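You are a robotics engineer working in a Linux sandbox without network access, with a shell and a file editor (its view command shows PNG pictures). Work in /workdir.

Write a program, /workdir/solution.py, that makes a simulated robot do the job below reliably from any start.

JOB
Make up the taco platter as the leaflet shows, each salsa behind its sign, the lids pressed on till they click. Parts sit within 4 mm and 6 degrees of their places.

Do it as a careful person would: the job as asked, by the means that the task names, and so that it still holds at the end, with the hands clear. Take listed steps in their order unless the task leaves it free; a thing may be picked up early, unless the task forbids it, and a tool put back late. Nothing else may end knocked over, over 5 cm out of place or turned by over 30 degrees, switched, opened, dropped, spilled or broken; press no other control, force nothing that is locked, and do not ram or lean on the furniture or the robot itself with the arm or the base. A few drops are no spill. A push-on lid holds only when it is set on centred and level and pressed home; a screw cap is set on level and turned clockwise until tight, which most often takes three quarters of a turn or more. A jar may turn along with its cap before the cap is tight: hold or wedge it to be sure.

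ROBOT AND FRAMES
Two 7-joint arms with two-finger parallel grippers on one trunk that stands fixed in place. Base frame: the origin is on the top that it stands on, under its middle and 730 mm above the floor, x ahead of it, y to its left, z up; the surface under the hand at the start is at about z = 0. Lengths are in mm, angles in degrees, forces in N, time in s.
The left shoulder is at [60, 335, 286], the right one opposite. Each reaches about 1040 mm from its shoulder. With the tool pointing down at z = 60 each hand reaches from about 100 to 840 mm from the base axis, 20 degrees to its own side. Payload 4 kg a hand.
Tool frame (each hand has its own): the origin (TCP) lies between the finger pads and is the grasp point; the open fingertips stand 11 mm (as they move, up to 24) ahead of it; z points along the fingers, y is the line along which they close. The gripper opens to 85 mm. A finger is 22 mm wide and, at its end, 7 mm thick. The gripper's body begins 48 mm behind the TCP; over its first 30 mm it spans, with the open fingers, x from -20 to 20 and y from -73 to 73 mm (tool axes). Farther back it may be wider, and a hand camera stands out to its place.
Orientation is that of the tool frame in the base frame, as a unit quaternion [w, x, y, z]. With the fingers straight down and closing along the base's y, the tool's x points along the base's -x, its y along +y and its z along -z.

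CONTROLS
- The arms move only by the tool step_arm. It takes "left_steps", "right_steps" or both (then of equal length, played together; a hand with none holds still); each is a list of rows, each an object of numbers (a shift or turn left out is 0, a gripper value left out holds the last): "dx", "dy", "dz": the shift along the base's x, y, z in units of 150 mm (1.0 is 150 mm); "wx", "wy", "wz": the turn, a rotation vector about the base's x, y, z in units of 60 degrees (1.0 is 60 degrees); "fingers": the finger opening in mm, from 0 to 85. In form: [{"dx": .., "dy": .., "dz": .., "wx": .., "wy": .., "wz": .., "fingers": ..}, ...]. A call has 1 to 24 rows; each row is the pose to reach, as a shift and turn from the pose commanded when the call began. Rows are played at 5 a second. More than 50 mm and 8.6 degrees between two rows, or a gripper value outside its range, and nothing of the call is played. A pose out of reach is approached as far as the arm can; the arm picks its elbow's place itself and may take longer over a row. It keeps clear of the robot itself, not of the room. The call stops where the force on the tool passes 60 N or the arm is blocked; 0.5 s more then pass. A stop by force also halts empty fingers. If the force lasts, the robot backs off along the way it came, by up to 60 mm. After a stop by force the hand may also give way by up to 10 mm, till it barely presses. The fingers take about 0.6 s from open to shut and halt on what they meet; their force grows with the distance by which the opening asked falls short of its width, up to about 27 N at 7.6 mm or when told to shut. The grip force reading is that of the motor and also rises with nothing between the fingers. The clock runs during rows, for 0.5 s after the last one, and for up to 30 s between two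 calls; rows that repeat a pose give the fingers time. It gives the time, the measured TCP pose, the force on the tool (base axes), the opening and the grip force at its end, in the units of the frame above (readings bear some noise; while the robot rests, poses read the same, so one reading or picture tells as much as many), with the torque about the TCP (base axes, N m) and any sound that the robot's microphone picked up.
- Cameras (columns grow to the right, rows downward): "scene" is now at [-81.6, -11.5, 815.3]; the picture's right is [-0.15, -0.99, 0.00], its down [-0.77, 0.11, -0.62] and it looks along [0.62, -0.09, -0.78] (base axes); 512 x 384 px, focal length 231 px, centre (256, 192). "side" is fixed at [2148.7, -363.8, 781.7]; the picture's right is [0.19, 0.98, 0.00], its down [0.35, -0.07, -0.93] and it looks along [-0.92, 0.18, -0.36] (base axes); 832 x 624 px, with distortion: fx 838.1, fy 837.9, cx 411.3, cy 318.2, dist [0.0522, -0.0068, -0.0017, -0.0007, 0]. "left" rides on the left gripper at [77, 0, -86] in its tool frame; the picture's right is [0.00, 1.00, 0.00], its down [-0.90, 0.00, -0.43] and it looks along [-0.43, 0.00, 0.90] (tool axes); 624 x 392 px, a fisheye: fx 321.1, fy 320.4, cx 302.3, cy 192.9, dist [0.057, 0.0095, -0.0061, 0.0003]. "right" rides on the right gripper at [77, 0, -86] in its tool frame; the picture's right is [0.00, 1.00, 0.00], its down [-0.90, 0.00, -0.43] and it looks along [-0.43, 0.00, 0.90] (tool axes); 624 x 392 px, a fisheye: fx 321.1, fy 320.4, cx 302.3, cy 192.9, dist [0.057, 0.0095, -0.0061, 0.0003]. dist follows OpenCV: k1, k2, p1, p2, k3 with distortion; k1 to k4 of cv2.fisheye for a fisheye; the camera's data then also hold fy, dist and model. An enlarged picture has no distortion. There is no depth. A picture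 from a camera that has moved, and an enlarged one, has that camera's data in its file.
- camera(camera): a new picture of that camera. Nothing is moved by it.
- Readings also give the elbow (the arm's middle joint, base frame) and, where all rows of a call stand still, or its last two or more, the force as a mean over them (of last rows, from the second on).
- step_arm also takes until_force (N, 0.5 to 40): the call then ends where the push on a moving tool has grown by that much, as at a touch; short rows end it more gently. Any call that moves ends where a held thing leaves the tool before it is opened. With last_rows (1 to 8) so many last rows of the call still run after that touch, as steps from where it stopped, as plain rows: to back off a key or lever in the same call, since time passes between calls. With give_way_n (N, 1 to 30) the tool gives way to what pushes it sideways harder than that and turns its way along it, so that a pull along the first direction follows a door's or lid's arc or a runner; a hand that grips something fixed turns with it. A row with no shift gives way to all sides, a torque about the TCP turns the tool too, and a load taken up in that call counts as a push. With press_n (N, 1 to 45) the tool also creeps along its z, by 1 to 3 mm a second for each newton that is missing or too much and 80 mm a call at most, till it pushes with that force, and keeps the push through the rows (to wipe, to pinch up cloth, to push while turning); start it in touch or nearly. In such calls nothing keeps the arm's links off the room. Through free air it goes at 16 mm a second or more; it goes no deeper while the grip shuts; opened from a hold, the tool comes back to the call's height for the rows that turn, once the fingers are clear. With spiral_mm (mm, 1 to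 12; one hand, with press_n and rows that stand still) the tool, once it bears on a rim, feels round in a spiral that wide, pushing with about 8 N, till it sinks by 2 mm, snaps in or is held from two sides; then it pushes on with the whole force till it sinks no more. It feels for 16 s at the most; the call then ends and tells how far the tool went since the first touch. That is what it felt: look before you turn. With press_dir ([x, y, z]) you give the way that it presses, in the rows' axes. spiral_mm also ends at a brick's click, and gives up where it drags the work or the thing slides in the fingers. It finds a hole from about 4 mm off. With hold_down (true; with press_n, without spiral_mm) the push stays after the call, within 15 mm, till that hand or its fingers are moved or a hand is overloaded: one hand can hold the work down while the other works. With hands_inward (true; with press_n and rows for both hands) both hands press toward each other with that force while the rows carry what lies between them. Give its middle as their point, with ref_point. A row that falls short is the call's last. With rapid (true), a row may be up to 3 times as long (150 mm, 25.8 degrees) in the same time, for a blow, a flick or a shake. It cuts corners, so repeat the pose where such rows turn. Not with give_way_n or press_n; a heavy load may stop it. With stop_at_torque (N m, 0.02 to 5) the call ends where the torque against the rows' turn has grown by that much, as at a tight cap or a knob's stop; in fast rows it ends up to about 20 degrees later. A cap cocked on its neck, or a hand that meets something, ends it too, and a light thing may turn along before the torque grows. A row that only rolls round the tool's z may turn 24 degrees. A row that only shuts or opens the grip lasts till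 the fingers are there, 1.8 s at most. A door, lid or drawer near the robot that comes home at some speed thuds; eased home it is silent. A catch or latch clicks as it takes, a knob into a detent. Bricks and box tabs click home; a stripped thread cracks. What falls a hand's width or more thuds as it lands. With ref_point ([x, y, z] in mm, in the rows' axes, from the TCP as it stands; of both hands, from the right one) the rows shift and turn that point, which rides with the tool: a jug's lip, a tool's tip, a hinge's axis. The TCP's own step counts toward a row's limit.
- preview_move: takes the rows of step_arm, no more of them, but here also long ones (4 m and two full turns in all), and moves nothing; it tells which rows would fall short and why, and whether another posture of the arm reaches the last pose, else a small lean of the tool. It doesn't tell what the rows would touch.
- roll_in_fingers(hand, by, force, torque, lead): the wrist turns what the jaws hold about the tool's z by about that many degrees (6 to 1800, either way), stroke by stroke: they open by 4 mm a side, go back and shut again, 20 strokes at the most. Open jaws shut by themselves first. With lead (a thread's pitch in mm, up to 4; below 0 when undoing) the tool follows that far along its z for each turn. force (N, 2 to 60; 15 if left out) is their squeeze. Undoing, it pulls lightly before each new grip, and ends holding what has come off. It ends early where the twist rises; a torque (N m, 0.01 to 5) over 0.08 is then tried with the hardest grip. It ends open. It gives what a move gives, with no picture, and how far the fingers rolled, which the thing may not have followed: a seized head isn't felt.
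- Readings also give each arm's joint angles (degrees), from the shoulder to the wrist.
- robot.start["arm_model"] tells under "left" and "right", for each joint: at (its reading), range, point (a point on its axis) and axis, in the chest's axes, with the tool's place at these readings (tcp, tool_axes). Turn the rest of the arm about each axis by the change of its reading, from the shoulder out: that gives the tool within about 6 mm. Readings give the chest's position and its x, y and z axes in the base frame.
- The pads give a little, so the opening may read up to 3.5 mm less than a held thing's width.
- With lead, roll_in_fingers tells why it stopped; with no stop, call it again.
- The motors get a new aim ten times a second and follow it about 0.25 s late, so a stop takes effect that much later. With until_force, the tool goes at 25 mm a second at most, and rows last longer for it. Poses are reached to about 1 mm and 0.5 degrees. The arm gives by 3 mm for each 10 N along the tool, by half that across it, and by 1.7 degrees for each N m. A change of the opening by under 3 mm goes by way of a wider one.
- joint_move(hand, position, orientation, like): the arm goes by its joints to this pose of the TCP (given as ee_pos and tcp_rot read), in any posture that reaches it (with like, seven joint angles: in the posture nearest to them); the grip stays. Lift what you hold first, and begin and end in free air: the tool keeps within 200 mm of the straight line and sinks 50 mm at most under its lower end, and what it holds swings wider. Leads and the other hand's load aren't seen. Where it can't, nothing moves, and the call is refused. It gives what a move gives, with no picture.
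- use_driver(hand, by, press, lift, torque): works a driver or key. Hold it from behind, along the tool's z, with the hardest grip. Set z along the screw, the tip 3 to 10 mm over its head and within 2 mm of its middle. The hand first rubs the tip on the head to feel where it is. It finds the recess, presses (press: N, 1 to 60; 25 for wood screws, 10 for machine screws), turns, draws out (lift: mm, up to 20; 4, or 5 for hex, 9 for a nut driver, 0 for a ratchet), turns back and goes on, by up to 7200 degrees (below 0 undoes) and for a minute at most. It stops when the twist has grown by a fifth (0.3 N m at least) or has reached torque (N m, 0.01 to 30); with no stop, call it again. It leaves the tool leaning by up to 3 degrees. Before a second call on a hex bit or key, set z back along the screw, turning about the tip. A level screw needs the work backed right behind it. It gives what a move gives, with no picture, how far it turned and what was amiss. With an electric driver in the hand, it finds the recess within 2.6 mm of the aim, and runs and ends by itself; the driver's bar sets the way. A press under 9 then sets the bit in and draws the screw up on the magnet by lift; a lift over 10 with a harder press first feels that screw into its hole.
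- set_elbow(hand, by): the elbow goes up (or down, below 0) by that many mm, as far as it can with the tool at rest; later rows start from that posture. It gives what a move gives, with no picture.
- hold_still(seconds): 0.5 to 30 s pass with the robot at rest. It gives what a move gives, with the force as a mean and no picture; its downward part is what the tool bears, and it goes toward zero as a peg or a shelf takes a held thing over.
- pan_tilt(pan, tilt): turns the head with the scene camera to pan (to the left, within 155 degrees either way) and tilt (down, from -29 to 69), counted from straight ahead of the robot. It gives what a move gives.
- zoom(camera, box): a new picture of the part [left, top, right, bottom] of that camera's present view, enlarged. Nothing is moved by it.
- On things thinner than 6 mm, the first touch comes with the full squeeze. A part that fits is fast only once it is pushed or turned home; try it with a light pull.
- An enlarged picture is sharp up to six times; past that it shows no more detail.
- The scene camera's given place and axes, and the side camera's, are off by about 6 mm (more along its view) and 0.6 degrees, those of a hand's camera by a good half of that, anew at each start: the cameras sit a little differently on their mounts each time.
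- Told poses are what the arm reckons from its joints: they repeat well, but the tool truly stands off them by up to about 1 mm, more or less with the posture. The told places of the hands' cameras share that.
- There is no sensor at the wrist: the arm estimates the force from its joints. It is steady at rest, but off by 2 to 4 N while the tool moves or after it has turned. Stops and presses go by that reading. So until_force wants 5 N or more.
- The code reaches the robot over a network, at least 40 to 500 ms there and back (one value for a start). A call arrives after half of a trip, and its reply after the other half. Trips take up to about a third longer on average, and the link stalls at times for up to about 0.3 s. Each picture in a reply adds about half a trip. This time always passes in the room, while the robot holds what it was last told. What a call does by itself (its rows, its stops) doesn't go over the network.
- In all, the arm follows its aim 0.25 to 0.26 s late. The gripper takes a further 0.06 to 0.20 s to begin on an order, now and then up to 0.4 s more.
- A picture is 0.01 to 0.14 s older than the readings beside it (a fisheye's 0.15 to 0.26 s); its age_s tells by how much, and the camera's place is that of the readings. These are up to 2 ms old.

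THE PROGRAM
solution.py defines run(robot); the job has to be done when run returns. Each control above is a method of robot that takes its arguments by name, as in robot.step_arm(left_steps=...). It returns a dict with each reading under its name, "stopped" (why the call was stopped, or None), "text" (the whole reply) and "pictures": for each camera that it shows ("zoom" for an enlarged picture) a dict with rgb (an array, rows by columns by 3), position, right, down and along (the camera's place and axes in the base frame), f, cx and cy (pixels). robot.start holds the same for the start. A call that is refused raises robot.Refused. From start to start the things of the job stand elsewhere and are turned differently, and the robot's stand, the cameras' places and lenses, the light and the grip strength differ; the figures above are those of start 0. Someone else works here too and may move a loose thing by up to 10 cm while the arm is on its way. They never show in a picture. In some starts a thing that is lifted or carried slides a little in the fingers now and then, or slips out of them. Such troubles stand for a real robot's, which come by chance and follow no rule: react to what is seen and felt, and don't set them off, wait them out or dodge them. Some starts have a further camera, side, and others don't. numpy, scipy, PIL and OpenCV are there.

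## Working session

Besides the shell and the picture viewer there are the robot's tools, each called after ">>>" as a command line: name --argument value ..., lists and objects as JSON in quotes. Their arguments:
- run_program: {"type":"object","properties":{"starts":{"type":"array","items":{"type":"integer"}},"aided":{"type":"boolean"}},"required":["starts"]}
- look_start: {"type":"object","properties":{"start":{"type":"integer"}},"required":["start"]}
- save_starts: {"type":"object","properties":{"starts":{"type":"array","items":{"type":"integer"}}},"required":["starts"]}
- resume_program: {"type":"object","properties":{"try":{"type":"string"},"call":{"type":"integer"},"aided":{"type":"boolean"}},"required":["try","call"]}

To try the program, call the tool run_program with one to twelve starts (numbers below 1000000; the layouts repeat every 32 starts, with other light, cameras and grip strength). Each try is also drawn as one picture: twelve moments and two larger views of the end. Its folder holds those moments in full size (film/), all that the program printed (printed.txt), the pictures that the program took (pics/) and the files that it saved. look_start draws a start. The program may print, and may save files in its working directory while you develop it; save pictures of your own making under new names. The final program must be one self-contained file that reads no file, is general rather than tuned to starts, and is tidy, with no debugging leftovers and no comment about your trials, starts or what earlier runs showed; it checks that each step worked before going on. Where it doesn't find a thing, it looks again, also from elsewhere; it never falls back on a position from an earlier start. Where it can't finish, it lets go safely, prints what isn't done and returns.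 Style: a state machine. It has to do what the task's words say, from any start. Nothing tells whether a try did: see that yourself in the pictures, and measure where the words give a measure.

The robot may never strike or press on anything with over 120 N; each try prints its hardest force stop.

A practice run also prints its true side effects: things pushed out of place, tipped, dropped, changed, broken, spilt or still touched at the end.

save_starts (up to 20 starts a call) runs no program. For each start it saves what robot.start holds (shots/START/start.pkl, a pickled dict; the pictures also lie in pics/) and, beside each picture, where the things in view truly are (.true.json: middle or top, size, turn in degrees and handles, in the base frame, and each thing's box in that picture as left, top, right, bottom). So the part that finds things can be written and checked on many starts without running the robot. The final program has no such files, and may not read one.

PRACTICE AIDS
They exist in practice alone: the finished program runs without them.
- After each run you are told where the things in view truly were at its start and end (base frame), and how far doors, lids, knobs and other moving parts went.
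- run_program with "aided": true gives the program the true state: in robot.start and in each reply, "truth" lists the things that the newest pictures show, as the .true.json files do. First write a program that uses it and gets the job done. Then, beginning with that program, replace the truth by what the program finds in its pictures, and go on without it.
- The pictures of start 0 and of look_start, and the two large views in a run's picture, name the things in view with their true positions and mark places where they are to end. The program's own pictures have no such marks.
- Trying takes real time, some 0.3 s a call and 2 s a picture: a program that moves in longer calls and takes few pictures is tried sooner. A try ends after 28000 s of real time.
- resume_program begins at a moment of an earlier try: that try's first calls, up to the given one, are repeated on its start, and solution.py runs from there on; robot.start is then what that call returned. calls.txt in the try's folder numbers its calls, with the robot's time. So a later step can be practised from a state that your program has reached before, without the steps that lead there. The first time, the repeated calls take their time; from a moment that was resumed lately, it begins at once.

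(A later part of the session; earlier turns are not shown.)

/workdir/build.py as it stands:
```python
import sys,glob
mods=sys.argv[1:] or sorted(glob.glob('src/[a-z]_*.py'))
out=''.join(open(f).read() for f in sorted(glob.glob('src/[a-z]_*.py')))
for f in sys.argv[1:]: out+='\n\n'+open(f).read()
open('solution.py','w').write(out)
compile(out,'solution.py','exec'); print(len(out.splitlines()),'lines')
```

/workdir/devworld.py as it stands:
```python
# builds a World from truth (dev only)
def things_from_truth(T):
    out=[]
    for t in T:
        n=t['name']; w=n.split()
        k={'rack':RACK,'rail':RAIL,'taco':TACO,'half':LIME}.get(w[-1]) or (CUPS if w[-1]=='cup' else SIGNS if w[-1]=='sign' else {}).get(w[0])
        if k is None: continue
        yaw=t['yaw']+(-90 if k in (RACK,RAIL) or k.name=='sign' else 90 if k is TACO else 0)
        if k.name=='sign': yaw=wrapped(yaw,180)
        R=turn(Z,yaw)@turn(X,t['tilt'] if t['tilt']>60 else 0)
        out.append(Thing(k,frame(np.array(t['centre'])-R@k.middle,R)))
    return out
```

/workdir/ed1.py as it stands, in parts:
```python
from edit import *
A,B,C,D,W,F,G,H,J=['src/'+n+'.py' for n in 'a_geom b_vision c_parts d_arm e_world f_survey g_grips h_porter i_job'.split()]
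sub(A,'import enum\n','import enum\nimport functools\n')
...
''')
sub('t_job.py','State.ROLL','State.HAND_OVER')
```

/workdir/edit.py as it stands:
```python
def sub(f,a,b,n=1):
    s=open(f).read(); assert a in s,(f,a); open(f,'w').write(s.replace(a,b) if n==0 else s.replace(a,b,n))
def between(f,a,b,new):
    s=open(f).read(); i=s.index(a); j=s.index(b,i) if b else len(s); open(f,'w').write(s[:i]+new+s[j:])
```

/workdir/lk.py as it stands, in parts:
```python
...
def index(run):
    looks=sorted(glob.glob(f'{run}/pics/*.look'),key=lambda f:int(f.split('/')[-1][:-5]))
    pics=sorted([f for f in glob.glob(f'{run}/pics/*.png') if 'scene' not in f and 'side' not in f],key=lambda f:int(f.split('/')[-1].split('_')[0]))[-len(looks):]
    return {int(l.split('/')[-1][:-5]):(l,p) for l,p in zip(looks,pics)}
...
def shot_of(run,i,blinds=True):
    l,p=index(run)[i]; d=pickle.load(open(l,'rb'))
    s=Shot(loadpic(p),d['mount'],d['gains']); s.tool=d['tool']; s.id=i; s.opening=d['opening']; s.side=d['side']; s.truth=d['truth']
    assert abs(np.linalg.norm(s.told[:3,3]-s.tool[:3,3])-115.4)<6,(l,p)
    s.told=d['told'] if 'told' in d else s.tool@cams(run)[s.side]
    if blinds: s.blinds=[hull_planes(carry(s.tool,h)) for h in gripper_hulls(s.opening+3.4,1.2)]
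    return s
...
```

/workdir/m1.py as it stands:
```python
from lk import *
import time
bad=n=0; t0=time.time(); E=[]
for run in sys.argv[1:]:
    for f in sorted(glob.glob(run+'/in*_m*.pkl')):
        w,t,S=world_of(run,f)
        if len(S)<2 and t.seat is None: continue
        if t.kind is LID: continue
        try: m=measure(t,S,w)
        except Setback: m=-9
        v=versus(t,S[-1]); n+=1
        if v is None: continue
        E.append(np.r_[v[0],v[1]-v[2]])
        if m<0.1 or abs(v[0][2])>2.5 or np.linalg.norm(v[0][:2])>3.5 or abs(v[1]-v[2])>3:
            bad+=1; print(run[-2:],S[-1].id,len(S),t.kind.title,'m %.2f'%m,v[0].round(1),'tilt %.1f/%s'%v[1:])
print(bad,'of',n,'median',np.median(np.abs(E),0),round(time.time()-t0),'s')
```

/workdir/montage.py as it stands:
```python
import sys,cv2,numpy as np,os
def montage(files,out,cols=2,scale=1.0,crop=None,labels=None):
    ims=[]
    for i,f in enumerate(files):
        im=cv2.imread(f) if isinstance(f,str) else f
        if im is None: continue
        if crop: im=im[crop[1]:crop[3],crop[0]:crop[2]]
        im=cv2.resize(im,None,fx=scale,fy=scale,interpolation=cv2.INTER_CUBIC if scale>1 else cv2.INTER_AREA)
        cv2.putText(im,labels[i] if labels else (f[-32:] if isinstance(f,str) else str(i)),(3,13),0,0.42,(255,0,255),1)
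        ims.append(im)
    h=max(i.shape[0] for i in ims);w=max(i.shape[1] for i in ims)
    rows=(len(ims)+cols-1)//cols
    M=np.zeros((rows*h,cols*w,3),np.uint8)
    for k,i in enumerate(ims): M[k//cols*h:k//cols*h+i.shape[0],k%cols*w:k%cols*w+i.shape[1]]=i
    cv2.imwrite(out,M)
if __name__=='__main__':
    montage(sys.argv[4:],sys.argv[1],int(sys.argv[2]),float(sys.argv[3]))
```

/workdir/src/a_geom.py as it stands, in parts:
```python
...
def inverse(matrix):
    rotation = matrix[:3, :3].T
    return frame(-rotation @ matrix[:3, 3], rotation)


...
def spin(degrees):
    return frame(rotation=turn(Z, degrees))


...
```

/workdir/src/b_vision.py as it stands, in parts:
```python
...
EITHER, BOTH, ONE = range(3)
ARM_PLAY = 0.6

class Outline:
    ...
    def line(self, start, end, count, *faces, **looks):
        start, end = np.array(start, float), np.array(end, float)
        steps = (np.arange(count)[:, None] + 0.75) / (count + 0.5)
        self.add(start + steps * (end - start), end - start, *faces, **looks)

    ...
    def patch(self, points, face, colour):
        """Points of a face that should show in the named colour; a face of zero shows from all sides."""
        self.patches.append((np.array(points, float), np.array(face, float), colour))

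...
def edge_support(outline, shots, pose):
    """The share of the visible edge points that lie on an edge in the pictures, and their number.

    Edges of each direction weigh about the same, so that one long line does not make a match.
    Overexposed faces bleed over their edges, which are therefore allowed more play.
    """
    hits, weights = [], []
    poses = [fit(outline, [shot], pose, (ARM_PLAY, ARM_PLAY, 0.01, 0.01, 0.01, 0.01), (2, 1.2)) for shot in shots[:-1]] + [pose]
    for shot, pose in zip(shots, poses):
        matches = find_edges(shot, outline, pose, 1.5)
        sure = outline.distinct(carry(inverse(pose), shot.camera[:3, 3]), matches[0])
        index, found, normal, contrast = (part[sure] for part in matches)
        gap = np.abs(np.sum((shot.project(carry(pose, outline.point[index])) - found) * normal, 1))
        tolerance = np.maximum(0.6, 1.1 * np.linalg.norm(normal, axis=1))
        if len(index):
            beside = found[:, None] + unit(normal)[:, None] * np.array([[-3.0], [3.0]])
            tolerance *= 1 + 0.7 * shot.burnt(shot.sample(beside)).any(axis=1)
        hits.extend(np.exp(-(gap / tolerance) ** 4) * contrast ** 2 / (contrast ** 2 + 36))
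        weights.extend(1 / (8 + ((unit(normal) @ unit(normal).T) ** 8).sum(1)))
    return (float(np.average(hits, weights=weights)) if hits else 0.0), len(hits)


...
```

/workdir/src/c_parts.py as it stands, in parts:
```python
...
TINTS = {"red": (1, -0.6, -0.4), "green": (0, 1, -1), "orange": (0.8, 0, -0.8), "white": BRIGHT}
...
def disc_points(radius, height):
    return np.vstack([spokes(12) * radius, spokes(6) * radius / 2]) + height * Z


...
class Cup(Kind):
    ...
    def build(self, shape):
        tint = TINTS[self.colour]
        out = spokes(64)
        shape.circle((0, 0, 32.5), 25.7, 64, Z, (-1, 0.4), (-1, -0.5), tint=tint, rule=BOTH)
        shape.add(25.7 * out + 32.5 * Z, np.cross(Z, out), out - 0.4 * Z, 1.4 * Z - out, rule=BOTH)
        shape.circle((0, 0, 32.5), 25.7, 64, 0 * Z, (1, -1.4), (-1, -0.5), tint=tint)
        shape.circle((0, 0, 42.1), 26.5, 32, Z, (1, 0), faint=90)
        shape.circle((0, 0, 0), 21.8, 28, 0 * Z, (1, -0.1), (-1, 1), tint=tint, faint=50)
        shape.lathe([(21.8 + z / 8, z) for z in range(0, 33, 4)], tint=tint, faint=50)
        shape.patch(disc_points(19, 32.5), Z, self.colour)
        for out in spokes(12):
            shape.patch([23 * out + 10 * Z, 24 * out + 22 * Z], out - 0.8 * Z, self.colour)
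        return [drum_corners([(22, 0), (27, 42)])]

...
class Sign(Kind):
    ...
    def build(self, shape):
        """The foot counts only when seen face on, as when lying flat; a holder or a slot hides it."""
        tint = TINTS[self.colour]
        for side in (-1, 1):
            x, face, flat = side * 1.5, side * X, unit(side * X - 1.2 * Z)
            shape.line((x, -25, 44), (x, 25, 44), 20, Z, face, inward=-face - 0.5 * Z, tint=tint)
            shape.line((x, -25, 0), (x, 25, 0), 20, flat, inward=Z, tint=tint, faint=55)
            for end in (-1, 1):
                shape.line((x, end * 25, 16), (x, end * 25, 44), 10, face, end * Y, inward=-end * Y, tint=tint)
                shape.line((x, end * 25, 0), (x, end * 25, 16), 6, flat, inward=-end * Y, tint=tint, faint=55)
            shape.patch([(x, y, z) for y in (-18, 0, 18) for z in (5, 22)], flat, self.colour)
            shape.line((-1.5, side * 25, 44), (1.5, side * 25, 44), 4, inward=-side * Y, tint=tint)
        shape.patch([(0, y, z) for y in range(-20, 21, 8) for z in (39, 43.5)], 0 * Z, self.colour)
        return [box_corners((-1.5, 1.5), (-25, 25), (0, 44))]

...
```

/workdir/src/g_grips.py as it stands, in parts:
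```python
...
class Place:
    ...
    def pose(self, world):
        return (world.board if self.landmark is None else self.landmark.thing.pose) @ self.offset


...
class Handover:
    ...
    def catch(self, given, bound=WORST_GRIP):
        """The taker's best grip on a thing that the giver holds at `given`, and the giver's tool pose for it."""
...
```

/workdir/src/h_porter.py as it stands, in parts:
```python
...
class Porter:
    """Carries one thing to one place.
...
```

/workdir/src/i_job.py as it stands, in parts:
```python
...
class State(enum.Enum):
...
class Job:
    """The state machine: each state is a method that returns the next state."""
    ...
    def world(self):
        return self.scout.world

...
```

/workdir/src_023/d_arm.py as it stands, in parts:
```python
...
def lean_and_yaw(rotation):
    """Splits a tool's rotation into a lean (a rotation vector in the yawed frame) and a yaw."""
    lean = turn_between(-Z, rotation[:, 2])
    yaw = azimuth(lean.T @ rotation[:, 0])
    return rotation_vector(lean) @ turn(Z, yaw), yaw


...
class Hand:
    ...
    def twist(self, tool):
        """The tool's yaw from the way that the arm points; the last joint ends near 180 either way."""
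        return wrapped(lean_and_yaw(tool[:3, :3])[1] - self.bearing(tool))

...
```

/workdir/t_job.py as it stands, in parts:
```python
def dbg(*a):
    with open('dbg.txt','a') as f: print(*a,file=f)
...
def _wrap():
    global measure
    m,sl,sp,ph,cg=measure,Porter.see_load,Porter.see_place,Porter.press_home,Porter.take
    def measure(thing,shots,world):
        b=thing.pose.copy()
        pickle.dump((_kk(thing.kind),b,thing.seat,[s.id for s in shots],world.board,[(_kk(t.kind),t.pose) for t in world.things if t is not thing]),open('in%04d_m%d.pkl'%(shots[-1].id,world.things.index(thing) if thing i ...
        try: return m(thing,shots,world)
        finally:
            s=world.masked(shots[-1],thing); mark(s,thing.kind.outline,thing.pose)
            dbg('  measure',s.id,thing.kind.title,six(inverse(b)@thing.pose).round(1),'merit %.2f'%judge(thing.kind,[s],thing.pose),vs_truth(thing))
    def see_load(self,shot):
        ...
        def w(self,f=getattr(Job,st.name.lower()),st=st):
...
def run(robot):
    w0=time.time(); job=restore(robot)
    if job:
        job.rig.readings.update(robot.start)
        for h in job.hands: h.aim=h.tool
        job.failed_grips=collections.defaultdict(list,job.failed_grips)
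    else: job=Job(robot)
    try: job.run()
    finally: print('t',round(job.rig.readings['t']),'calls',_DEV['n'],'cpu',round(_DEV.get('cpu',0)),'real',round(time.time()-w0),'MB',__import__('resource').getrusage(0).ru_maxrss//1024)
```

View /workdir/view/a.png

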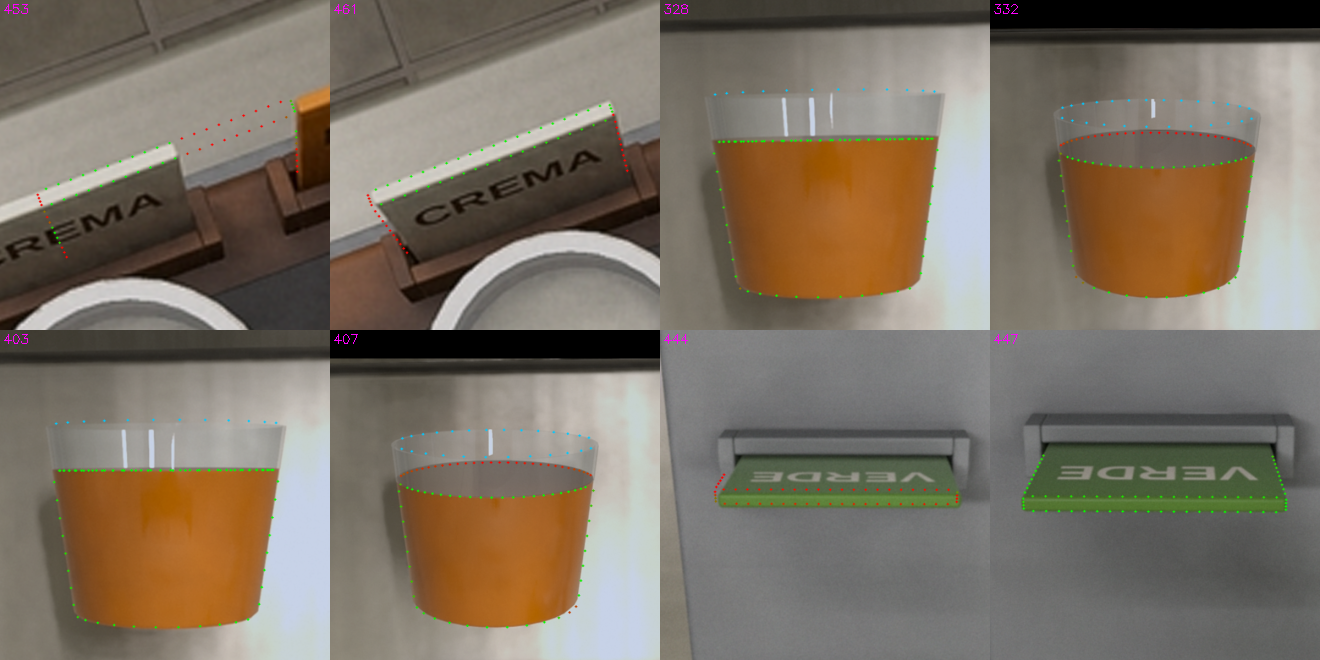

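```bash
cd /workdir; cat > ed2.py <<'E'
from edit import *
A,B,C,D,W,F,G,H,J=['src/'+n+'.py' for n in 'a_geom b_vision c_parts d_arm e_world f_survey g_grips h_porter i_job'.split()]
sub(B,'ARM_PLAY = 0.6','ARM_PLAY = 0.9')
sub(B,'(ARM_PLAY, ARM_PLAY, 0.01, 0.01, 0.01, 0.01), (2, 1.2))','(ARM_PLAY, ARM_PLAY, 0.01, 0.01, 0.01, 0.01), (3, 2, 1.2))')
sub(B,'''        """Points of a face that should show in the named colour; a face of zero shows from all sides."""''','''        """Points of a face that should show in the named colour: the shorter its normal, the more squarely it must be seen.

        A normal of zero shows from all sides.
        """''')
sub(C,'shape.patch(disc_points(19, 32.5), Z, self.colour)','shape.patch(disc_points(19, 32.5), 0.3 * Z, self.colour)')
sub(C,'''        tint = TINTS[self.colour]
        for side in (-1, 1):
            x, face, flat =''','''        tint = TINTS[self.colour]
        shaded_tint, shaded_colour = (0.0, "pale") if self.colour == "white" else (tint, self.colour)
        for side in (-1, 1):
            x, face, flat =''')
sub(C,'10, face, end * Y, inward=-end * Y, tint=tint)','10, face, end * Y, inward=-end * Y, tint=shaded_tint)')
sub(C,'''            shape.line((-1.5, side * 25, 44), (1.5, side * 25, 44), 4, inward=-side * Y, tint=tint)
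        shape.patch([(0, y, z) for y in range(-20, 21, 8) for z in (39, 43.5)], 0 * Z, self.colour)
''','''            shape.line((-1.5, side * 25, 44), (1.5, side * 25, 44), 4, inward=-side * Y, tint=shaded_tint)
        for z, colour in ((39, shaded_colour), (43.7, self.colour)):
            shape.patch([(0, y, z) for y in range(-22, 23, 6)], 0 * Z, colour)
''')
E
python ed2.py; python m1.py runs/023_start{38,35,62,50,44,45} | tail -30
python - <<'E'
from edit import *
between('p1.py',"        po=job.porter",'    print(i,w.board',"""        po=job.porter; g=po.grip; t=po.thing
        if g.cost>8 or po.place is not p or isinstance(po,Giver):
            x=''
            if isinstance(po,Giver):
                c,tool=po.handover.catch(g.hold); o=c.hand; ot=tool@inverse(g.hold)@po.kind.own@spin(c.take_spin)@c.hold
                x='H(%.0f l%.0f tw%.0f/%.0f)'%(c.cost,-lean_and_yaw(c.hold[:3,:3])[0][1],g.hand.twist(tool),o.twist(ot))
            line.append(p.kind.name[:3]+':%s%.0f/%.0f'%(g.hand.side[0].upper(),-lean_and_yaw(g.hold[:3,:3])[0][1],g.cost)+x+('' if po.place is p else '>%s'%(po.place.offset[:2,3].round())))
        t.pose=po.place.pose(w)
        if po.place is p: t.place=p; p.thing=t
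""")
E
python p1.py 12 13 16 26 29 18 30 23 3
```

```text
38 238 1 orange cup m 0.63 [ 5.  -2.3  1.1] tilt 0.1/0
38 263 1 white cup m 0.69 [ 4.  -1.7  0.1] tilt 0.2/0
38 447 2 green sign m 0.44 [ 0.   0.8 -4.4] tilt 0.4/0
38 450 2 green sign m 0.43 [-0.3  1.1 -5.1] tilt 0.5/0
4 of 214 median [0.97 0.44 0.43 0.16] 36 s
12 [615.  25.] tac:R-5/11H(8 l-5 tw139/-4) cup:L-5/3H(2 l16 tw122/-12) 9
13 [665. -25.] tac:R10/12H(5 l-10 tw-6/19) sig:L42/10 sig:L-32/9 7
16 [565. -25.] tac:R10/28H(4 l10 tw127/-19) 6
26 [665. -25.] tac:R15/9H(5 l-10 tw-6/24) sig:L42/10 sig:L-32/9 5
29 [565. -25.] tac:R10/7H(3 l-5 tw-15/21) 7
18 [615. -25.] cup:L-5/3H(2 l16 tw122/-12) 8
30 [ 665. -125.] cup:L-48/18 sig:L26/3>[ 99. 111.] sig:L26/5>[ 99. 111.] 7
23 [ 665. -125.] taco:NONE sig:L26/3>[ 99. 111.] sig:L26/5>[ 99. 111.] 10
3 [715. -75.] lid:L26/8 sig:L37/7>[99. 37.] sig:L42/19 6
```

```bash
cd /workdir; python - <<'E'
from edit import *
sub('t_job.py',"        job.failed_grips=","        job.world.other_hand=[]\n        job.failed_grips=")
sub('t_job.py',"    try: job.run()\n","    STOP=globals().get('STOP_AFTER')\n    if STOP:\n        ch=Job.choose\n        Job.choose=lambda self: State.DONE if any(p.name==STOP and p.thing for p in self.places) else ch(self)\n    try: job.run()\n")
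sub('t_job.py',"    Porter.see_load,Porter.see_place,","""    co=Porter.close_on
    def close_on(self):
        if self.origin is None: g=self.grip; dbg('  catch',g.hand.side,'lean',-lean_and_yaw(g.hold[:3,:3])[0][1].round(),'cost %.1f'%g.cost,g.take_spin,g.put_spin,self.place.name)
        try: co(self)
        finally:
            if self.origin is None: dbg('  width',self.hand.opening,self.hand.force)
    Porter.close_on=close_on
    Porter.see_load,Porter.see_place,""")
E
echo "STOP_AFTER='taco 3'" > t_stop.py; python build.py harness.py t_job.py t_stop.py; grep -n "CHOOSE" runs/023_start44/dbg.txt | head -7;  grep -n "CHOOSE" runs/023_start45/dbg.txt | head -7; grep -n "CHOOSE.*orange cup" runs/023_start50/dbg.txt | head -3
```

```text
2467 lines
25:CHOOSE @ 61 t 131 rack cpu 0.1
40:CHOOSE @ 83 t 169 rail cpu 0.0
55:CHOOSE @ 104 t 202 taco 1 cpu 0.0
70:CHOOSE @ 128 t 236 taco 2 cpu 0.0
85:CHOOSE @ 146 t 263 taco 3 cpu 0.8
114:CHOOSE @ 202 t 363 taco 3 cpu 0.0
124:CHOOSE @ 226 t 410 taco 3 cpu 0.0
24:CHOOSE @ 42 t 93 rack cpu 0.0
39:CHOOSE @ 62 t 132 rail cpu 0.0
58:CHOOSE @ 91 t 172 taco 1 cpu 0.0
73:CHOOSE @ 113 t 205 taco 2 cpu 0.0
88:CHOOSE @ 131 t 233 taco 3 cpu 1.1
97:CHOOSE @ 139 t 247 taco 3 cpu 1.1
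106:CHOOSE @ 146 t 265 taco 3 cpu 1.2
191:CHOOSE @ 323 t 518 orange cup cpu 15.2
203:CHOOSE @ 359 t 591 orange cup cpu 0.0
209:CHOOSE @ 380 t 636 orange cup cpu 0.0
```

>>> resume_program --try "023_start44" --call 146 --aided true

```text
start 44: the program ran to its end; ended at 340 s after 37 calls; force stops 0; side effects: none; picture: runs/026_start44/film.png
truly, at the start (base frame, mm): serving board middle [615.0, 25.0, 28.0], turned 90.0 degrees; steel taco rack middle [357.0, -253.0, 27.0], turned 4.0 degrees; black salsa rail middle [430.0, 25.0, 19.0], turned 90.0 degrees; beef taco middle [644.0, -481.0, 16.0], turned -103.0 degrees; beef taco middle [655.0, -295.0, 38.0], turned 90.0 degrees; beef taco middle [655.0, -215.0, 38.0], turned 90.0 degrees; lime half middle [460.0, -373.0, 24.0], turned -178.0 degrees; lime half middle [539.0, -371.0, 24.0], turned 96.0 degrees; red salsa cup middle [605.0, 260.0, 33.0], turned 90.0 degrees; red salsa sign middle [600.0, 440.0, 34.0], turned 90.0 degrees; green salsa cup middle [722.0, 290.0, 33.0], turned 142.0 degrees; green salsa sign middle [450.0, 440.0, 34.0], turned 90.0 degrees; orange salsa cup middle [332.0, 482.0, 24.0], turned -89.0 degrees; orange salsa sign middle [675.0, 440.0, 34.0], turned 90.0 degrees; white salsa cup middle [618.0, 533.0, 21.0], turned 131.0 degrees; white salsa sign middle [525.0, 440.0, 34.0], turned 90.0 degrees
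truly, at the end (base frame, mm): serving board middle [615.0, 25.0, 28.0], turned 90.0 degrees; steel taco rack middle [567.0, -18.0, 44.0], turned -90.0 degrees; black salsa rail middle [668.0, 25.0, 35.0], turned 90.0 degrees; beef taco middle [569.0, -85.0, 57.0], turned -90.0 degrees; beef taco middle [567.0, -17.0, 57.0], turned 90.0 degrees; beef taco middle [567.0, 49.0, 57.0], turned 90.0 degrees; lime half middle [460.0, -373.0, 24.0], turned -178.0 degrees; lime half middle [539.0, -371.0, 24.0], turned 96.0 degrees; red salsa cup middle [605.0, 260.0, 33.0], turned 90.0 degrees; red salsa sign middle [600.0, 440.0, 34.0], turned 90.0 degrees; green salsa cup middle [722.0, 290.0, 33.0], turned 142.0 degrees; green salsa sign middle [450.0, 440.0, 34.0], turned 90.0 degrees; orange salsa cup middle [332.0, 482.0, 24.0], turned -89.0 degrees; orange salsa sign middle [675.0, 440.0, 34.0], turned 90.0 degrees; white salsa cup middle [618.0, 533.0, 21.0], turned 131.0 degrees; white salsa sign middle [525.0, 440.0, 34.0], turned 90.0 degrees
restored 0.7 /workdir/runs/023_start44/ck_262.9_469.4_-17.1.pkl [263.1 469.7 -17.3]
The taco is off its place and is set anew.
t 340 calls 183 cpu 3 real 80 MB 166
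```

```bash
cd /workdir; R=$(ls -d runs/* | tail -1); cut -c1-170 $R/dbg.txt | head -60
```

```text
CHOOSE @ 146 t 263 taco 3 cpu 0.9
APPROACH @ 146 t 263
  measure 148 taco [-4.5 -4.3 -9.4 -3.3  3.9 -0.2] merit 0.57 | beef taco d=[-0.4 -0.5 -0.6] tilt 12.9/78
  measure 151 taco [-0.2  0.1  0.4  0.2  0.7  0.1] merit 0.41 | beef taco d=[-0.3 -0.4 -0.2] tilt 12.7/78
TAKE @ 151 t 271
  grip right lean -5.0 cost 10.6 0.0 0.0 6.0 7.0 taco 3
  width 47.5 10.1
HAND_OVER @ 157 t 283
  load 158 [ 0.9 -0.5  1.2  1.  -0.5 -0. ] sup 0.64 | beef taco d=[ 1.3 -1.1  0.8] tilt 11.5/78
  load 161 [ 0.2 -0.1  0.   0.1  0.   0.1] sup 0.65 | beef taco d=[-2.5 -0.3  0.8] tilt 44.2/45
  catch left lean -10.0 cost 8.7 180.0 180.0 taco 3
  width 41.6 [-0.5  0.   0.7]
  unwound 171 [-10.  20. -33.  91. -32.  42. 165.]
PUT @ 173 t 323
  load 176 [ 1.8  0.2 -0.1  0.1  3.3  0.1] sup 0.85 | beef taco d=[-1.4  0.   1. ] tilt 3.0/1
  place [-0.1  0.3  0.2 -0.  -0.   0.1] [  0.51 174.  ]
  load 178 [0.1 0.1 0.  0.1 0.  0. ] sup 0.88 | beef taco d=[-1.   0.4  0.6] tilt 0.2/3
  place [-0.4  0.5  0.2 -0.  -0.1  0.1] [  0.52 149.  ]
  seated [ 0.4 -0.4  0.4] [ 0.9 -2.   2.8] [ 0.4 -0.4  0.4]  True
RELEASE @ 180 t 337
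  measure 183 taco [ 3.  -0.9 -0.2  0.1  0.2 -0.2] merit 0.37 | beef taco d=[ 0.1  0.3 -0.5] tilt 0.2/0
CHOOSE @ 183 t 340 taco 3 cpu 0.0
```

```bash
cd /workdir; echo "STOP_AFTER='taco 3'" > t_stop.py; python build.py harness.py t_job.py t_stop.py
```

```text
2467 lines
```

>>> resume_program --try "023_start45" --call 131 --aided true

```text
start 45: the program ran to its end; ended at 309 s after 37 calls; force stops 0; side effects: none; picture: runs/027_start45/film.png
truly, at the start (base frame, mm): serving board middle [665.0, -25.0, 28.0], turned 90.0 degrees; steel taco rack middle [390.0, -393.0, 25.0], turned -42.0 degrees; black salsa rail middle [480.0, -25.0, 19.0], turned 90.0 degrees; beef taco middle [687.0, -539.0, 16.0], turned -62.0 degrees; beef taco middle [705.0, -345.0, 38.0], turned 90.0 degrees; beef taco middle [705.0, -265.0, 38.0], turned 90.0 degrees; lime half middle [587.0, -251.0, 24.0], turned -140.0 degrees; lime half middle [775.0, -435.0, 24.0], turned -43.0 degrees; red salsa cup middle [392.0, 354.0, 21.0], turned 113.0 degrees; red salsa sign middle [650.0, 390.0, 34.0], turned 90.0 degrees; green salsa cup middle [585.0, 482.0, 21.0], turned 124.0 degrees; green salsa sign middle [500.0, 390.0, 34.0], turned 90.0 degrees; orange salsa cup middle [678.0, 277.0, 33.0], turned 76.0 degrees; orange salsa sign middle [725.0, 390.0, 34.0], turned 90.0 degrees; white salsa cup middle [776.0, 459.0, 26.0], turned 165.0 degrees; white salsa sign middle [575.0, 390.0, 34.0], turned 90.0 degrees
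truly, at the end (base frame, mm): serving board middle [665.0, -25.0, 28.0], turned 90.0 degrees; steel taco rack middle [617.0, -67.0, 44.0], turned -90.0 degrees; black salsa rail middle [718.0, -25.0, 35.0], turned 90.0 degrees; beef taco middle [618.0, -133.0, 57.0], turned -90.0 degrees; beef taco middle [617.0, -67.0, 57.0], turned 90.0 degrees; beef taco middle [616.0, -1.0, 57.0], turned 90.0 degrees; lime half middle [587.0, -251.0, 24.0], turned -140.0 degrees; lime half middle [775.0, -435.0, 24.0], turned -43.0 degrees; red salsa cup middle [392.0, 354.0, 21.0], turned 113.0 degrees; red salsa sign middle [650.0, 390.0, 34.0], turned 90.0 degrees; green salsa cup middle [585.0, 482.0, 21.0], turned 124.0 degrees; green salsa sign middle [500.0, 390.0, 34.0], turned 90.0 degrees; orange salsa cup middle [678.0, 277.0, 33.0], turned 76.0 degrees; orange salsa sign middle [725.0, 390.0, 34.0], turned 90.0 degrees; white salsa cup middle [776.0, 459.0, 26.0], turned 165.0 degrees; white salsa sign middle [575.0, 390.0, 34.0], turned 90.0 degrees
restored 0.7 /workdir/runs/023_start45/ck_233.3_470.0_-67.4.pkl [233.5 470.1 -67. ]
t 309 calls 168 cpu 3 real 96 MB 167
```

```bash
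cd /workdir; R=$(ls -d runs/* | tail -1); cut -c1-170 $R/dbg.txt | head -40; echo "STOP_AFTER='green sign'" > t_stop.py; python build.py harness.py t_job.py t_stop.py
```

```text
CHOOSE @ 131 t 234 taco 3 cpu 0.6
APPROACH @ 131 t 234
  measure 134 taco [-2.7 -2.5 -7.1 -2.8  2.7  0.1] merit 0.53 | beef taco d=[ 0.6 -0.8 -1.1] tilt 12.7/78
  measure 138 taco [ 0.3 -0.1  0.7  0.1 -0.6 -0.2] merit 0.54 | beef taco d=[ 0.6 -0.6 -0.3] tilt 12.6/78
TAKE @ 138 t 247
  grip right lean 10.0 cost 13.4 0.0 0.0 3.5 7.0 taco 3
  width 48.4 5.0
HAND_OVER @ 143 t 258
  load 144 [-0.9 -0.3  1.2  0.9  1.5  0.3] sup 0.80 | beef taco d=[ 0.4 -0.6  0.8] tilt 11.8/78
  load 148 [-0.5 -0.1  0.4  0.4  0.  -0. ] sup 0.69 | beef taco d=[ 0.6 -1.1  1.2] tilt 43.9/45
  catch left lean -10.0 cost 5.1 180.0 180.0 taco 3
  width 42.0 [-1.2  1.3  0.4]
PUT @ 156 t 285
  load 159 [0.6 0.1 1.  0.4 0.8 0.7] sup 0.79 | beef taco d=[-1.5 -0.3  1.2] tilt 1.2/2
  place [-0.1  0.3  0.1 -0.  -0.  -0. ] [  0.6 172. ]
  load 161 [-0.2  0.1  0.   0.1 -0.1  0.1] sup 0.86 | beef taco d=[-1.8 -0.4  1. ] tilt 0.4/1
  place [-0.5  0.4 -0.1  0.  -0.1 -0.1] [  0.54 141.  ]
  seated [ 0.6 -0.4  0.1] [0.4 0.2 0.7] [ 0.6 -0.4  0.1]  True
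RELEASE @ 165 t 306
  measure 168 taco [ 1.9 -0.1 -0.6  0.1  0.2  0. ] merit 0.34 | beef taco d=[-0.1 -0.8 -1. ] tilt 0.1/0
2467 lines
```

>>> resume_program --try "023_start62" --call 462 --aided true

```text
start 62: the program ran to its end; ended at 1034 s after 53 calls; force stops 0; side effects: none; picture: runs/028_start62/film.png
truly, at the start (base frame, mm): serving board middle [665.0, -125.0, 28.0], turned 90.0 degrees; steel taco rack middle [480.0, -450.0, 28.0], turned 90.0 degrees; black salsa rail middle [480.0, -125.0, 19.0], turned 90.0 degrees; beef taco middle [688.0, -603.0, 35.0], turned 30.0 degrees; beef taco middle [705.0, -445.0, 38.0], turned 90.0 degrees; beef taco middle [705.0, -365.0, 38.0], turned 90.0 degrees; lime half middle [563.0, -477.0, 24.0], turned 78.0 degrees; lime half middle [581.0, -379.0, 24.0], turned 1.0 degrees; red salsa cup middle [755.0, 370.0, 21.0], turned 22.0 degrees; red salsa sign middle [650.0, 290.0, 34.0], turned 90.0 degrees; green salsa cup middle [642.0, 122.0, 33.0], turned -167.0 degrees; green salsa sign middle [500.0, 290.0, 34.0], turned 90.0 degrees; orange salsa cup middle [381.0, 327.0, 24.0], turned 128.0 degrees; orange salsa sign middle [725.0, 290.0, 34.0], turned 90.0 degrees; white salsa cup middle [740.0, 198.0, 33.0], turned 90.0 degrees; white salsa sign middle [575.0, 290.0, 34.0], turned 90.0 degrees
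truly, at the end (base frame, mm): serving board middle [665.0, -125.0, 28.0], turned 90.0 degrees; steel taco rack middle [617.0, -167.0, 44.0], turned 90.0 degrees; black salsa rail middle [718.0, -124.0, 35.0], turned 90.0 degrees; beef taco middle [618.0, -233.0, 57.0], turned -90.0 degrees; beef taco middle [617.0, -167.0, 57.0], turned 90.0 degrees; beef taco middle [617.0, -100.0, 57.0], turned 90.0 degrees; lime half middle [585.0, 4.0, 40.0], turned 123.0 degrees; lime half middle [647.0, 4.0, 40.0], turned 30.0 degrees; red salsa cup middle [717.0, -236.0, 49.0], turned -37.0 degrees; red salsa sign middle [765.0, -236.0, 50.0], turned 90.0 degrees; green salsa cup middle [719.0, -160.0, 49.0], turned 178.0 degrees; green salsa sign middle [764.0, -161.0, 50.0], turned -90.0 degrees; orange salsa cup middle [718.0, -88.0, 49.0], turned 73.0 degrees; orange salsa sign middle [725.0, 290.0, 34.0], turned 90.0 degrees; white salsa cup middle [717.0, -12.0, 49.0], turned 75.0 degrees; white salsa sign middle [575.0, 290.0, 34.0], turned 90.0 degrees
restored 0.1 /workdir/runs/023_start62/ck_917.5_469.7_-371.5.pkl [ 917.5  469.8 -371.5]
t 1033 calls 515 cpu 5 real 160 MB 205
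```

```bash
cd /workdir; R=$(ls -d runs/* | tail -1); cut -c1-170 $R/dbg.txt | head -60
```

```text
CHOOSE @ 462 t 918 green sign cpu 0.0
SEARCH @ 462 t 918
  board [ 666.  -124.3   28. ] ['red', 'green', 'orange', 'white'] [array([-1.2,  1.7,  1.3]), array([-1.2, -2.8,  3.5])] [ 1.15 -0.32  0.  ]
    green sign [604. 203.   9.] 90 | green salsa sign d=[ 2.4  0.5 -4.8] tilt 89.8/90
CHOOSE @ 478 t 954 green sign cpu 0.3
APPROACH @ 478 t 954
  measure 480 green sign [-2.   0.6  4.   0.2  0.2 -0.1] merit 0.53 | green salsa sign d=[ 0.4  1.  -0.8] tilt 0.0/90
  measure 483 green sign [ 0.3 -0.1 -0.2 -0.  -0.  -0. ] merit 0.45 | green salsa sign d=[ 0.7  1.  -1. ] tilt 0.1/90
TAKE @ 483 t 966
  grip left lean -0.0 cost 7.8 0.0 0.0 9.0 7.0 green sign
  width 49.9 34.7
HAND_OVER @ 490 t 980
  load 491 [-0.3  0.3 -0.5  0.1 -2.   0.1] sup 0.86 | green salsa sign d=[ 0.4  0.5 -0.7] tilt 2.1/90
  load 494 [ 0.   0.1 -0.   0.  -0.   0. ] sup 0.80 | green salsa sign d=[ 0.1  0.  -1. ] tilt 54.1/38
  catch right lean 16.0 cost 5.4 180.0 0.0 green sign
  width 49.9 [0.9 0.7 0.7]
PUT @ 502 t 1011
  load 506 [ 0.7 -0.1 -0.3 -0.  -1.6 -0.1] sup 0.94 | green salsa sign d=[ 1.5 -0.3 -1.3] tilt 1.7/2
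  place [ 0.5 -1.   0.1  0.  -0.   0. ] [  0.82 136.  ]
  load 511 [ 0.  -0.   0.  -0.  -0.1 -0. ] sup 0.91 | green salsa sign d=[ 0.5 -0.  -1. ] tilt 0.4/1
  place [ 0.4 -1.   0.1 -0.  -0.   0.1] [ 0.68 99.  ]
  seated [-0.3  1.  -1. ] [-1.  -0.3  1.1] [-0.3  1.  -1. ]  True
RELEASE @ 512 t 1029
  measure 515 green sign [-0.1  0.9 -0.  -0.   0.5  0.2] merit 0.48 | green salsa sign d=[ 1.6 -0.1  0.1] tilt 0.5/0
```

```bash
cd /workdir; sed -n 1,75p runs/023_start50/dbg.txt | grep -v "^    " | cut -c1-150 | head -44; grep -n -B7 "not between" runs/023_start50/dbg.txt | cut -c1-150; grep -n -B5 "fell short" runs/023_start62/dbg.txt | cut -c1-150
```

```text
SURVEY @ 0 t 0
  measure 44 rack [ 0.3  0.4 -0.3  0.8 -2.2 -0.5] merit 0.16 | steel taco rack d=[-0.5 -1.1 -2.8] tilt 13.8/12
  measure 46 rail [-0.9  0.5  0.2  0.2 -0.   0.1] merit 0.29 | black salsa rail d=[-0.1 -0.3  0.3] tilt 0.0/0
  measure 64 rack [ 0.8  0.1 -0.3 -0.6 -1.7  0.2] merit 0.16 | steel taco rack d=[-0.2 -0.8 -1.7] tilt 13.6/12
  board [614.6 -25.4  28. ] ['red', 'green', 'orange', 'white'] [array([-1.6,  0.7, -4.8]), array([-0.6,  0.3,  0.4])] [-0.48 -0.9   0.  ]
CHOOSE @ 64 t 126 rack cpu 0.0
SEARCH @ 64 t 126
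  measure 82 rack [ 1.4 -0.4  0.2  1.  -2.4 -0.6] merit 0.15 | steel taco rack d=[ 0.2 -0.9 -2.1] tilt 13.4/12
  SETBACK the rack is not in sight
  board [614.6 -25.4  28. ] ['red', 'green', 'orange', 'white'] [array([-1.6,  0.7, -4.8]), array([-0.6,  0.3,  0.4])] [-0.48 -0.9   0.  ]
RECOVER @ 82 t 154
CHOOSE @ 84 t 158 rack cpu 0.0
SEARCH @ 84 t 158
  measure 102 rack [-0.  -0.9 -1.3 -0.1 -1.5 -0.1] merit 0.15 | steel taco rack d=[-0.7 -1.1 -2. ] tilt 13.6/12
  SETBACK the rack is not in sight
  board [614.6 -25.4  28. ] ['red', 'green', 'orange', 'white'] [array([-1.6,  0.7, -4.8]), array([-0.6,  0.3,  0.4])] [-0.48 -0.9   0.  ]
RECOVER @ 102 t 190
CHOOSE @ 104 t 194 rack cpu 0.0
SEARCH @ 104 t 194
  measure 122 rack [ 1.4 65.5  2.6 -0.3 -1.6 -0.7] merit 0.19 | steel taco rack d=[-0.4 -0.7 -0.8] tilt 12.4/12
  board [614.6 -25.4  28. ] ['red', 'green', 'orange', 'white'] [array([-1.6,  0.7, -4.8]), array([-0.6,  0.3,  0.4])] [-0.48 -0.9   0.  ]
CHOOSE @ 122 t 236 rack cpu 0.1
APPROACH @ 122 t 236
  measure 124 rack [-0.4  1.4 -0.2  0.5  0.5  0.1] merit 0.24 | steel taco rack d=[-0.5  0.6 -1. ] tilt 12.0/12
  measure 127 rack [-0.3 -0.9 -1.2 -0.2 -0.1 -0.1] merit 0.09 | steel taco rack d=[-0.6 -0.2 -2.3] tilt 12.1/12
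TAKE @ 127 t 241
  grip right lean -12.0 cost 3.8 0.0 0.0 9.0 9.0 rack
  width 35.5 27.5
PUT @ 132 t 251
  load 134 [ 0.9  0.   1.8 -0.1 -0.4 -0. ] sup 0.67 | steel taco rack d=[ 0.5 -1.2  0.2] tilt 0.3/0
  place [-0.5 -0.1  0.5  0.2  0.1  0.2] [  0.59 382.  ]
  load 136 [0.1 0.1 0.  0.  0.  0. ] sup 0.65 | steel taco rack d=[ 0.5 -0.8 -0.5] tilt 0.4/0
  place [-0.5 -0.1  0.6  0.2  0.1  0.2] [  0.25 201.  ]
  seated [0.9 0.8 0.8] [ 1.1 -0.6 -2.8] [0.9 0.8 0.8]  True
RELEASE @ 139 t 261
  measure 142 rack [-0.1  0.5 -0.1 -0.1  0.  -0.1] merit 0.34 | steel taco rack d=[-0.  -0.9 -0.2] tilt 0.1/0
CHOOSE @ 142 t 264 rail cpu 0.0
APPROACH @ 142 t 264
  measure 144 rail [-0.5  0.1 -0.1  0.   0.   0.1] merit 0.32 | black salsa rail d=[-0.7 -0.2  0.1] tilt 0.0/0
  measure 147 rail [ 0.7 -0.6  0.1 -0.1 -0.1 -0.1] merit 0.32 | black salsa rail d=[-0.  -0.8  0.2] tilt 0.2/0
TAKE @ 147 t 270
  grip right lean 6.0 cost 0.8 0.0 0.0 9.0 9.0 rail
  width 24.5 27.7
PUT @ 152 t 279
118-CHOOSE @ 227 t 374 lime 1 cpu 0.3
119-APPROACH @ 227 t 374
120-  measure 229 lime [ 0.4  0.4 -0.1 -0.   0.  -0. ] merit 0.54 | lime half d=[ 0.2 -0.5 -0. ] tilt 0.0/0
121-  measure 232 lime [-0.4 -0.4  0.5 -0.  -0.   0. ] merit 0.54 | lime half d=[-0.2 -0.9  0.5] tilt 0.0/0
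122-TAKE @ 232 t 380
123-  grip right lean 5.0 cost 0.5 0 45 9.0 9.0 lime 1
124-  width 64.4 0.1
125:  SETBACK the lime is not between the fingers
154-  seated [ 0.1  0.3 -0.3] [ 0.8 -1.4 -0.5] [ 0.1  0.3 -0.3]  True
155-RELEASE @ 212 t 406
156-  measure 215 green cup [ 0.   0.5  0.1 -0.  -0.   0. ] merit 0.41 | green salsa cup d=[1.  0.3 1.1] tilt 0.1/0
157-CHOOSE @ 215 t 410 orange cup cpu 11.0
158-APPROACH @ 218 t 418
159:  SETBACK the right arm fell short
```

```bash
cd /workdir; awk '$1>=215 && $1<=224' runs/023_start62/log.txt | cut -c1-200; sed -n 126,134p runs/023_start50/dbg.txt | cut -c1-150; python - <<'E'
from lk import *
R='runs/023_start50'
for i in sorted(index(R)):
    if 232<=i<=240:
        s=shot_of(R,i); print(i,[t['centre'] for t in s.truth if 'lime' in t['name']])
E
python m2.py 4 0.55 023_start50:44 023_start50:127 023_start44:180 023_start44:182
```

```text
216 415.7 step_arm r 11 {} [468.2, -372.1, 335.0] F [0.5, -1.2, -1.8] w 84.7 0.0 elb [ 161. -332.  694.] j [ 2. 14. 10. 86. -2. 81.  9.] None []
217 418.4 step_arm l 8 {} [583.4, 123.3, 340.7] F [-0.7, 0.1, 2.0] w 85.1 0.0 elb [232. 259. 664.] j [24. 26.  4. 68. -2. 75. -0.] None []
219 430.3 step_arm l 8 {} [469.7, 372.4, 334.6] F [0.3, 1.2, 2.2] w 85.1 0.1 elb [163. 329. 694.] j [ 4. 14. 13. 85. -3. 81. 10.] None []
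220 435.7 step_arm r 22 {} [422.8, 274.6, 159.8] F [-2.4, -1.0, 3.9] w 84.7 0.0 elb [287.  -5. 428.] j [ 56.  71. -24.  13.  21.  97.  92.] None []
221 437.6 step_arm r 5 {} [422.7, 274.3, 178.8] F [-1.4, -1.8, 3.9] w 84.7 0.0 elb [280.   5. 414.] j [ 58.  72. -24.   5.  22. 103.  93.] None []
222 443.3 step_arm r 22 {} [469.0, -371.8, 335.1] F [1.3, -0.5, -2.3] w 84.7 0.0 elb [ 160. -334.  695.] j [ 1. 14.  9. 86. -2. 81.  8.] None []
223 445.1 step_arm l 4 {} [447.7, 327.2, 233.6] F [1.1, 1.1, 3.0] w 85.1 0.1 elb [227. 308. 671.] j [ 9. 23. 13. 92. -4. 76.  5.] None []
RECOVER @ 235 t 385
SEARCH @ 236 t 387
  board [614.6 -25.4  28. ] ['red', 'green', 'orange', 'white'] [array([-1.6,  0.7, -4.8]), array([-0.6,  0.3,  0.4])] [-0.48 -0.9   0.  ]
    lime [ 605. -525.   12.] 0 | lime half d=[ 1.5 -0.7 -0.1] tilt 0.0/0
    lime [ 532. -418.   24.] 0 | lime half d=[-0.  -1.4 -0. ] tilt 0.0/0
CHOOSE @ 240 t 392 lime 1 cpu 0.4
APPROACH @ 240 t 392
  measure 242 lime [ 0.1  0.3  0.1  0.  -0.  -0. ] merit 0.54 | lime half d=[ 0.  -1.2  0.1] tilt 0.0/0
  measure 245 lime [ 0.2 -0.3 -0.   0.   0.   0. ] merit 0.54 | lime half d=[ 0.2 -1.4  0.1] tilt 0.0/0
232 [[519.0, -329.0, 24.0], [604.0, -524.0, 12.0]]
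235 [[532.0, -417.0, 24.0], [604.0, -524.0, 12.0]]
238 [[532.0, -417.0, 24.0], [604.0, -524.0, 12.0]]
240 [[532.0, -417.0, 24.0], [604.0, -524.0, 12.0]]
023_start50:44 44 rack m 0.12 [  0.51 295.  ] col 1.00
023_start50:127 124 rack m 0.19 [  0.37 284.  ] col 1.00
023_start50:127 127 rack m 0.19 [  0.59 264.  ] col 1.00
023_start44:180 180 taco m 0.08 [  0.52 155.  ] col 0.93
023_start44:182 182 taco m 0.09 [  0.53 155.  ] col 0.93
```

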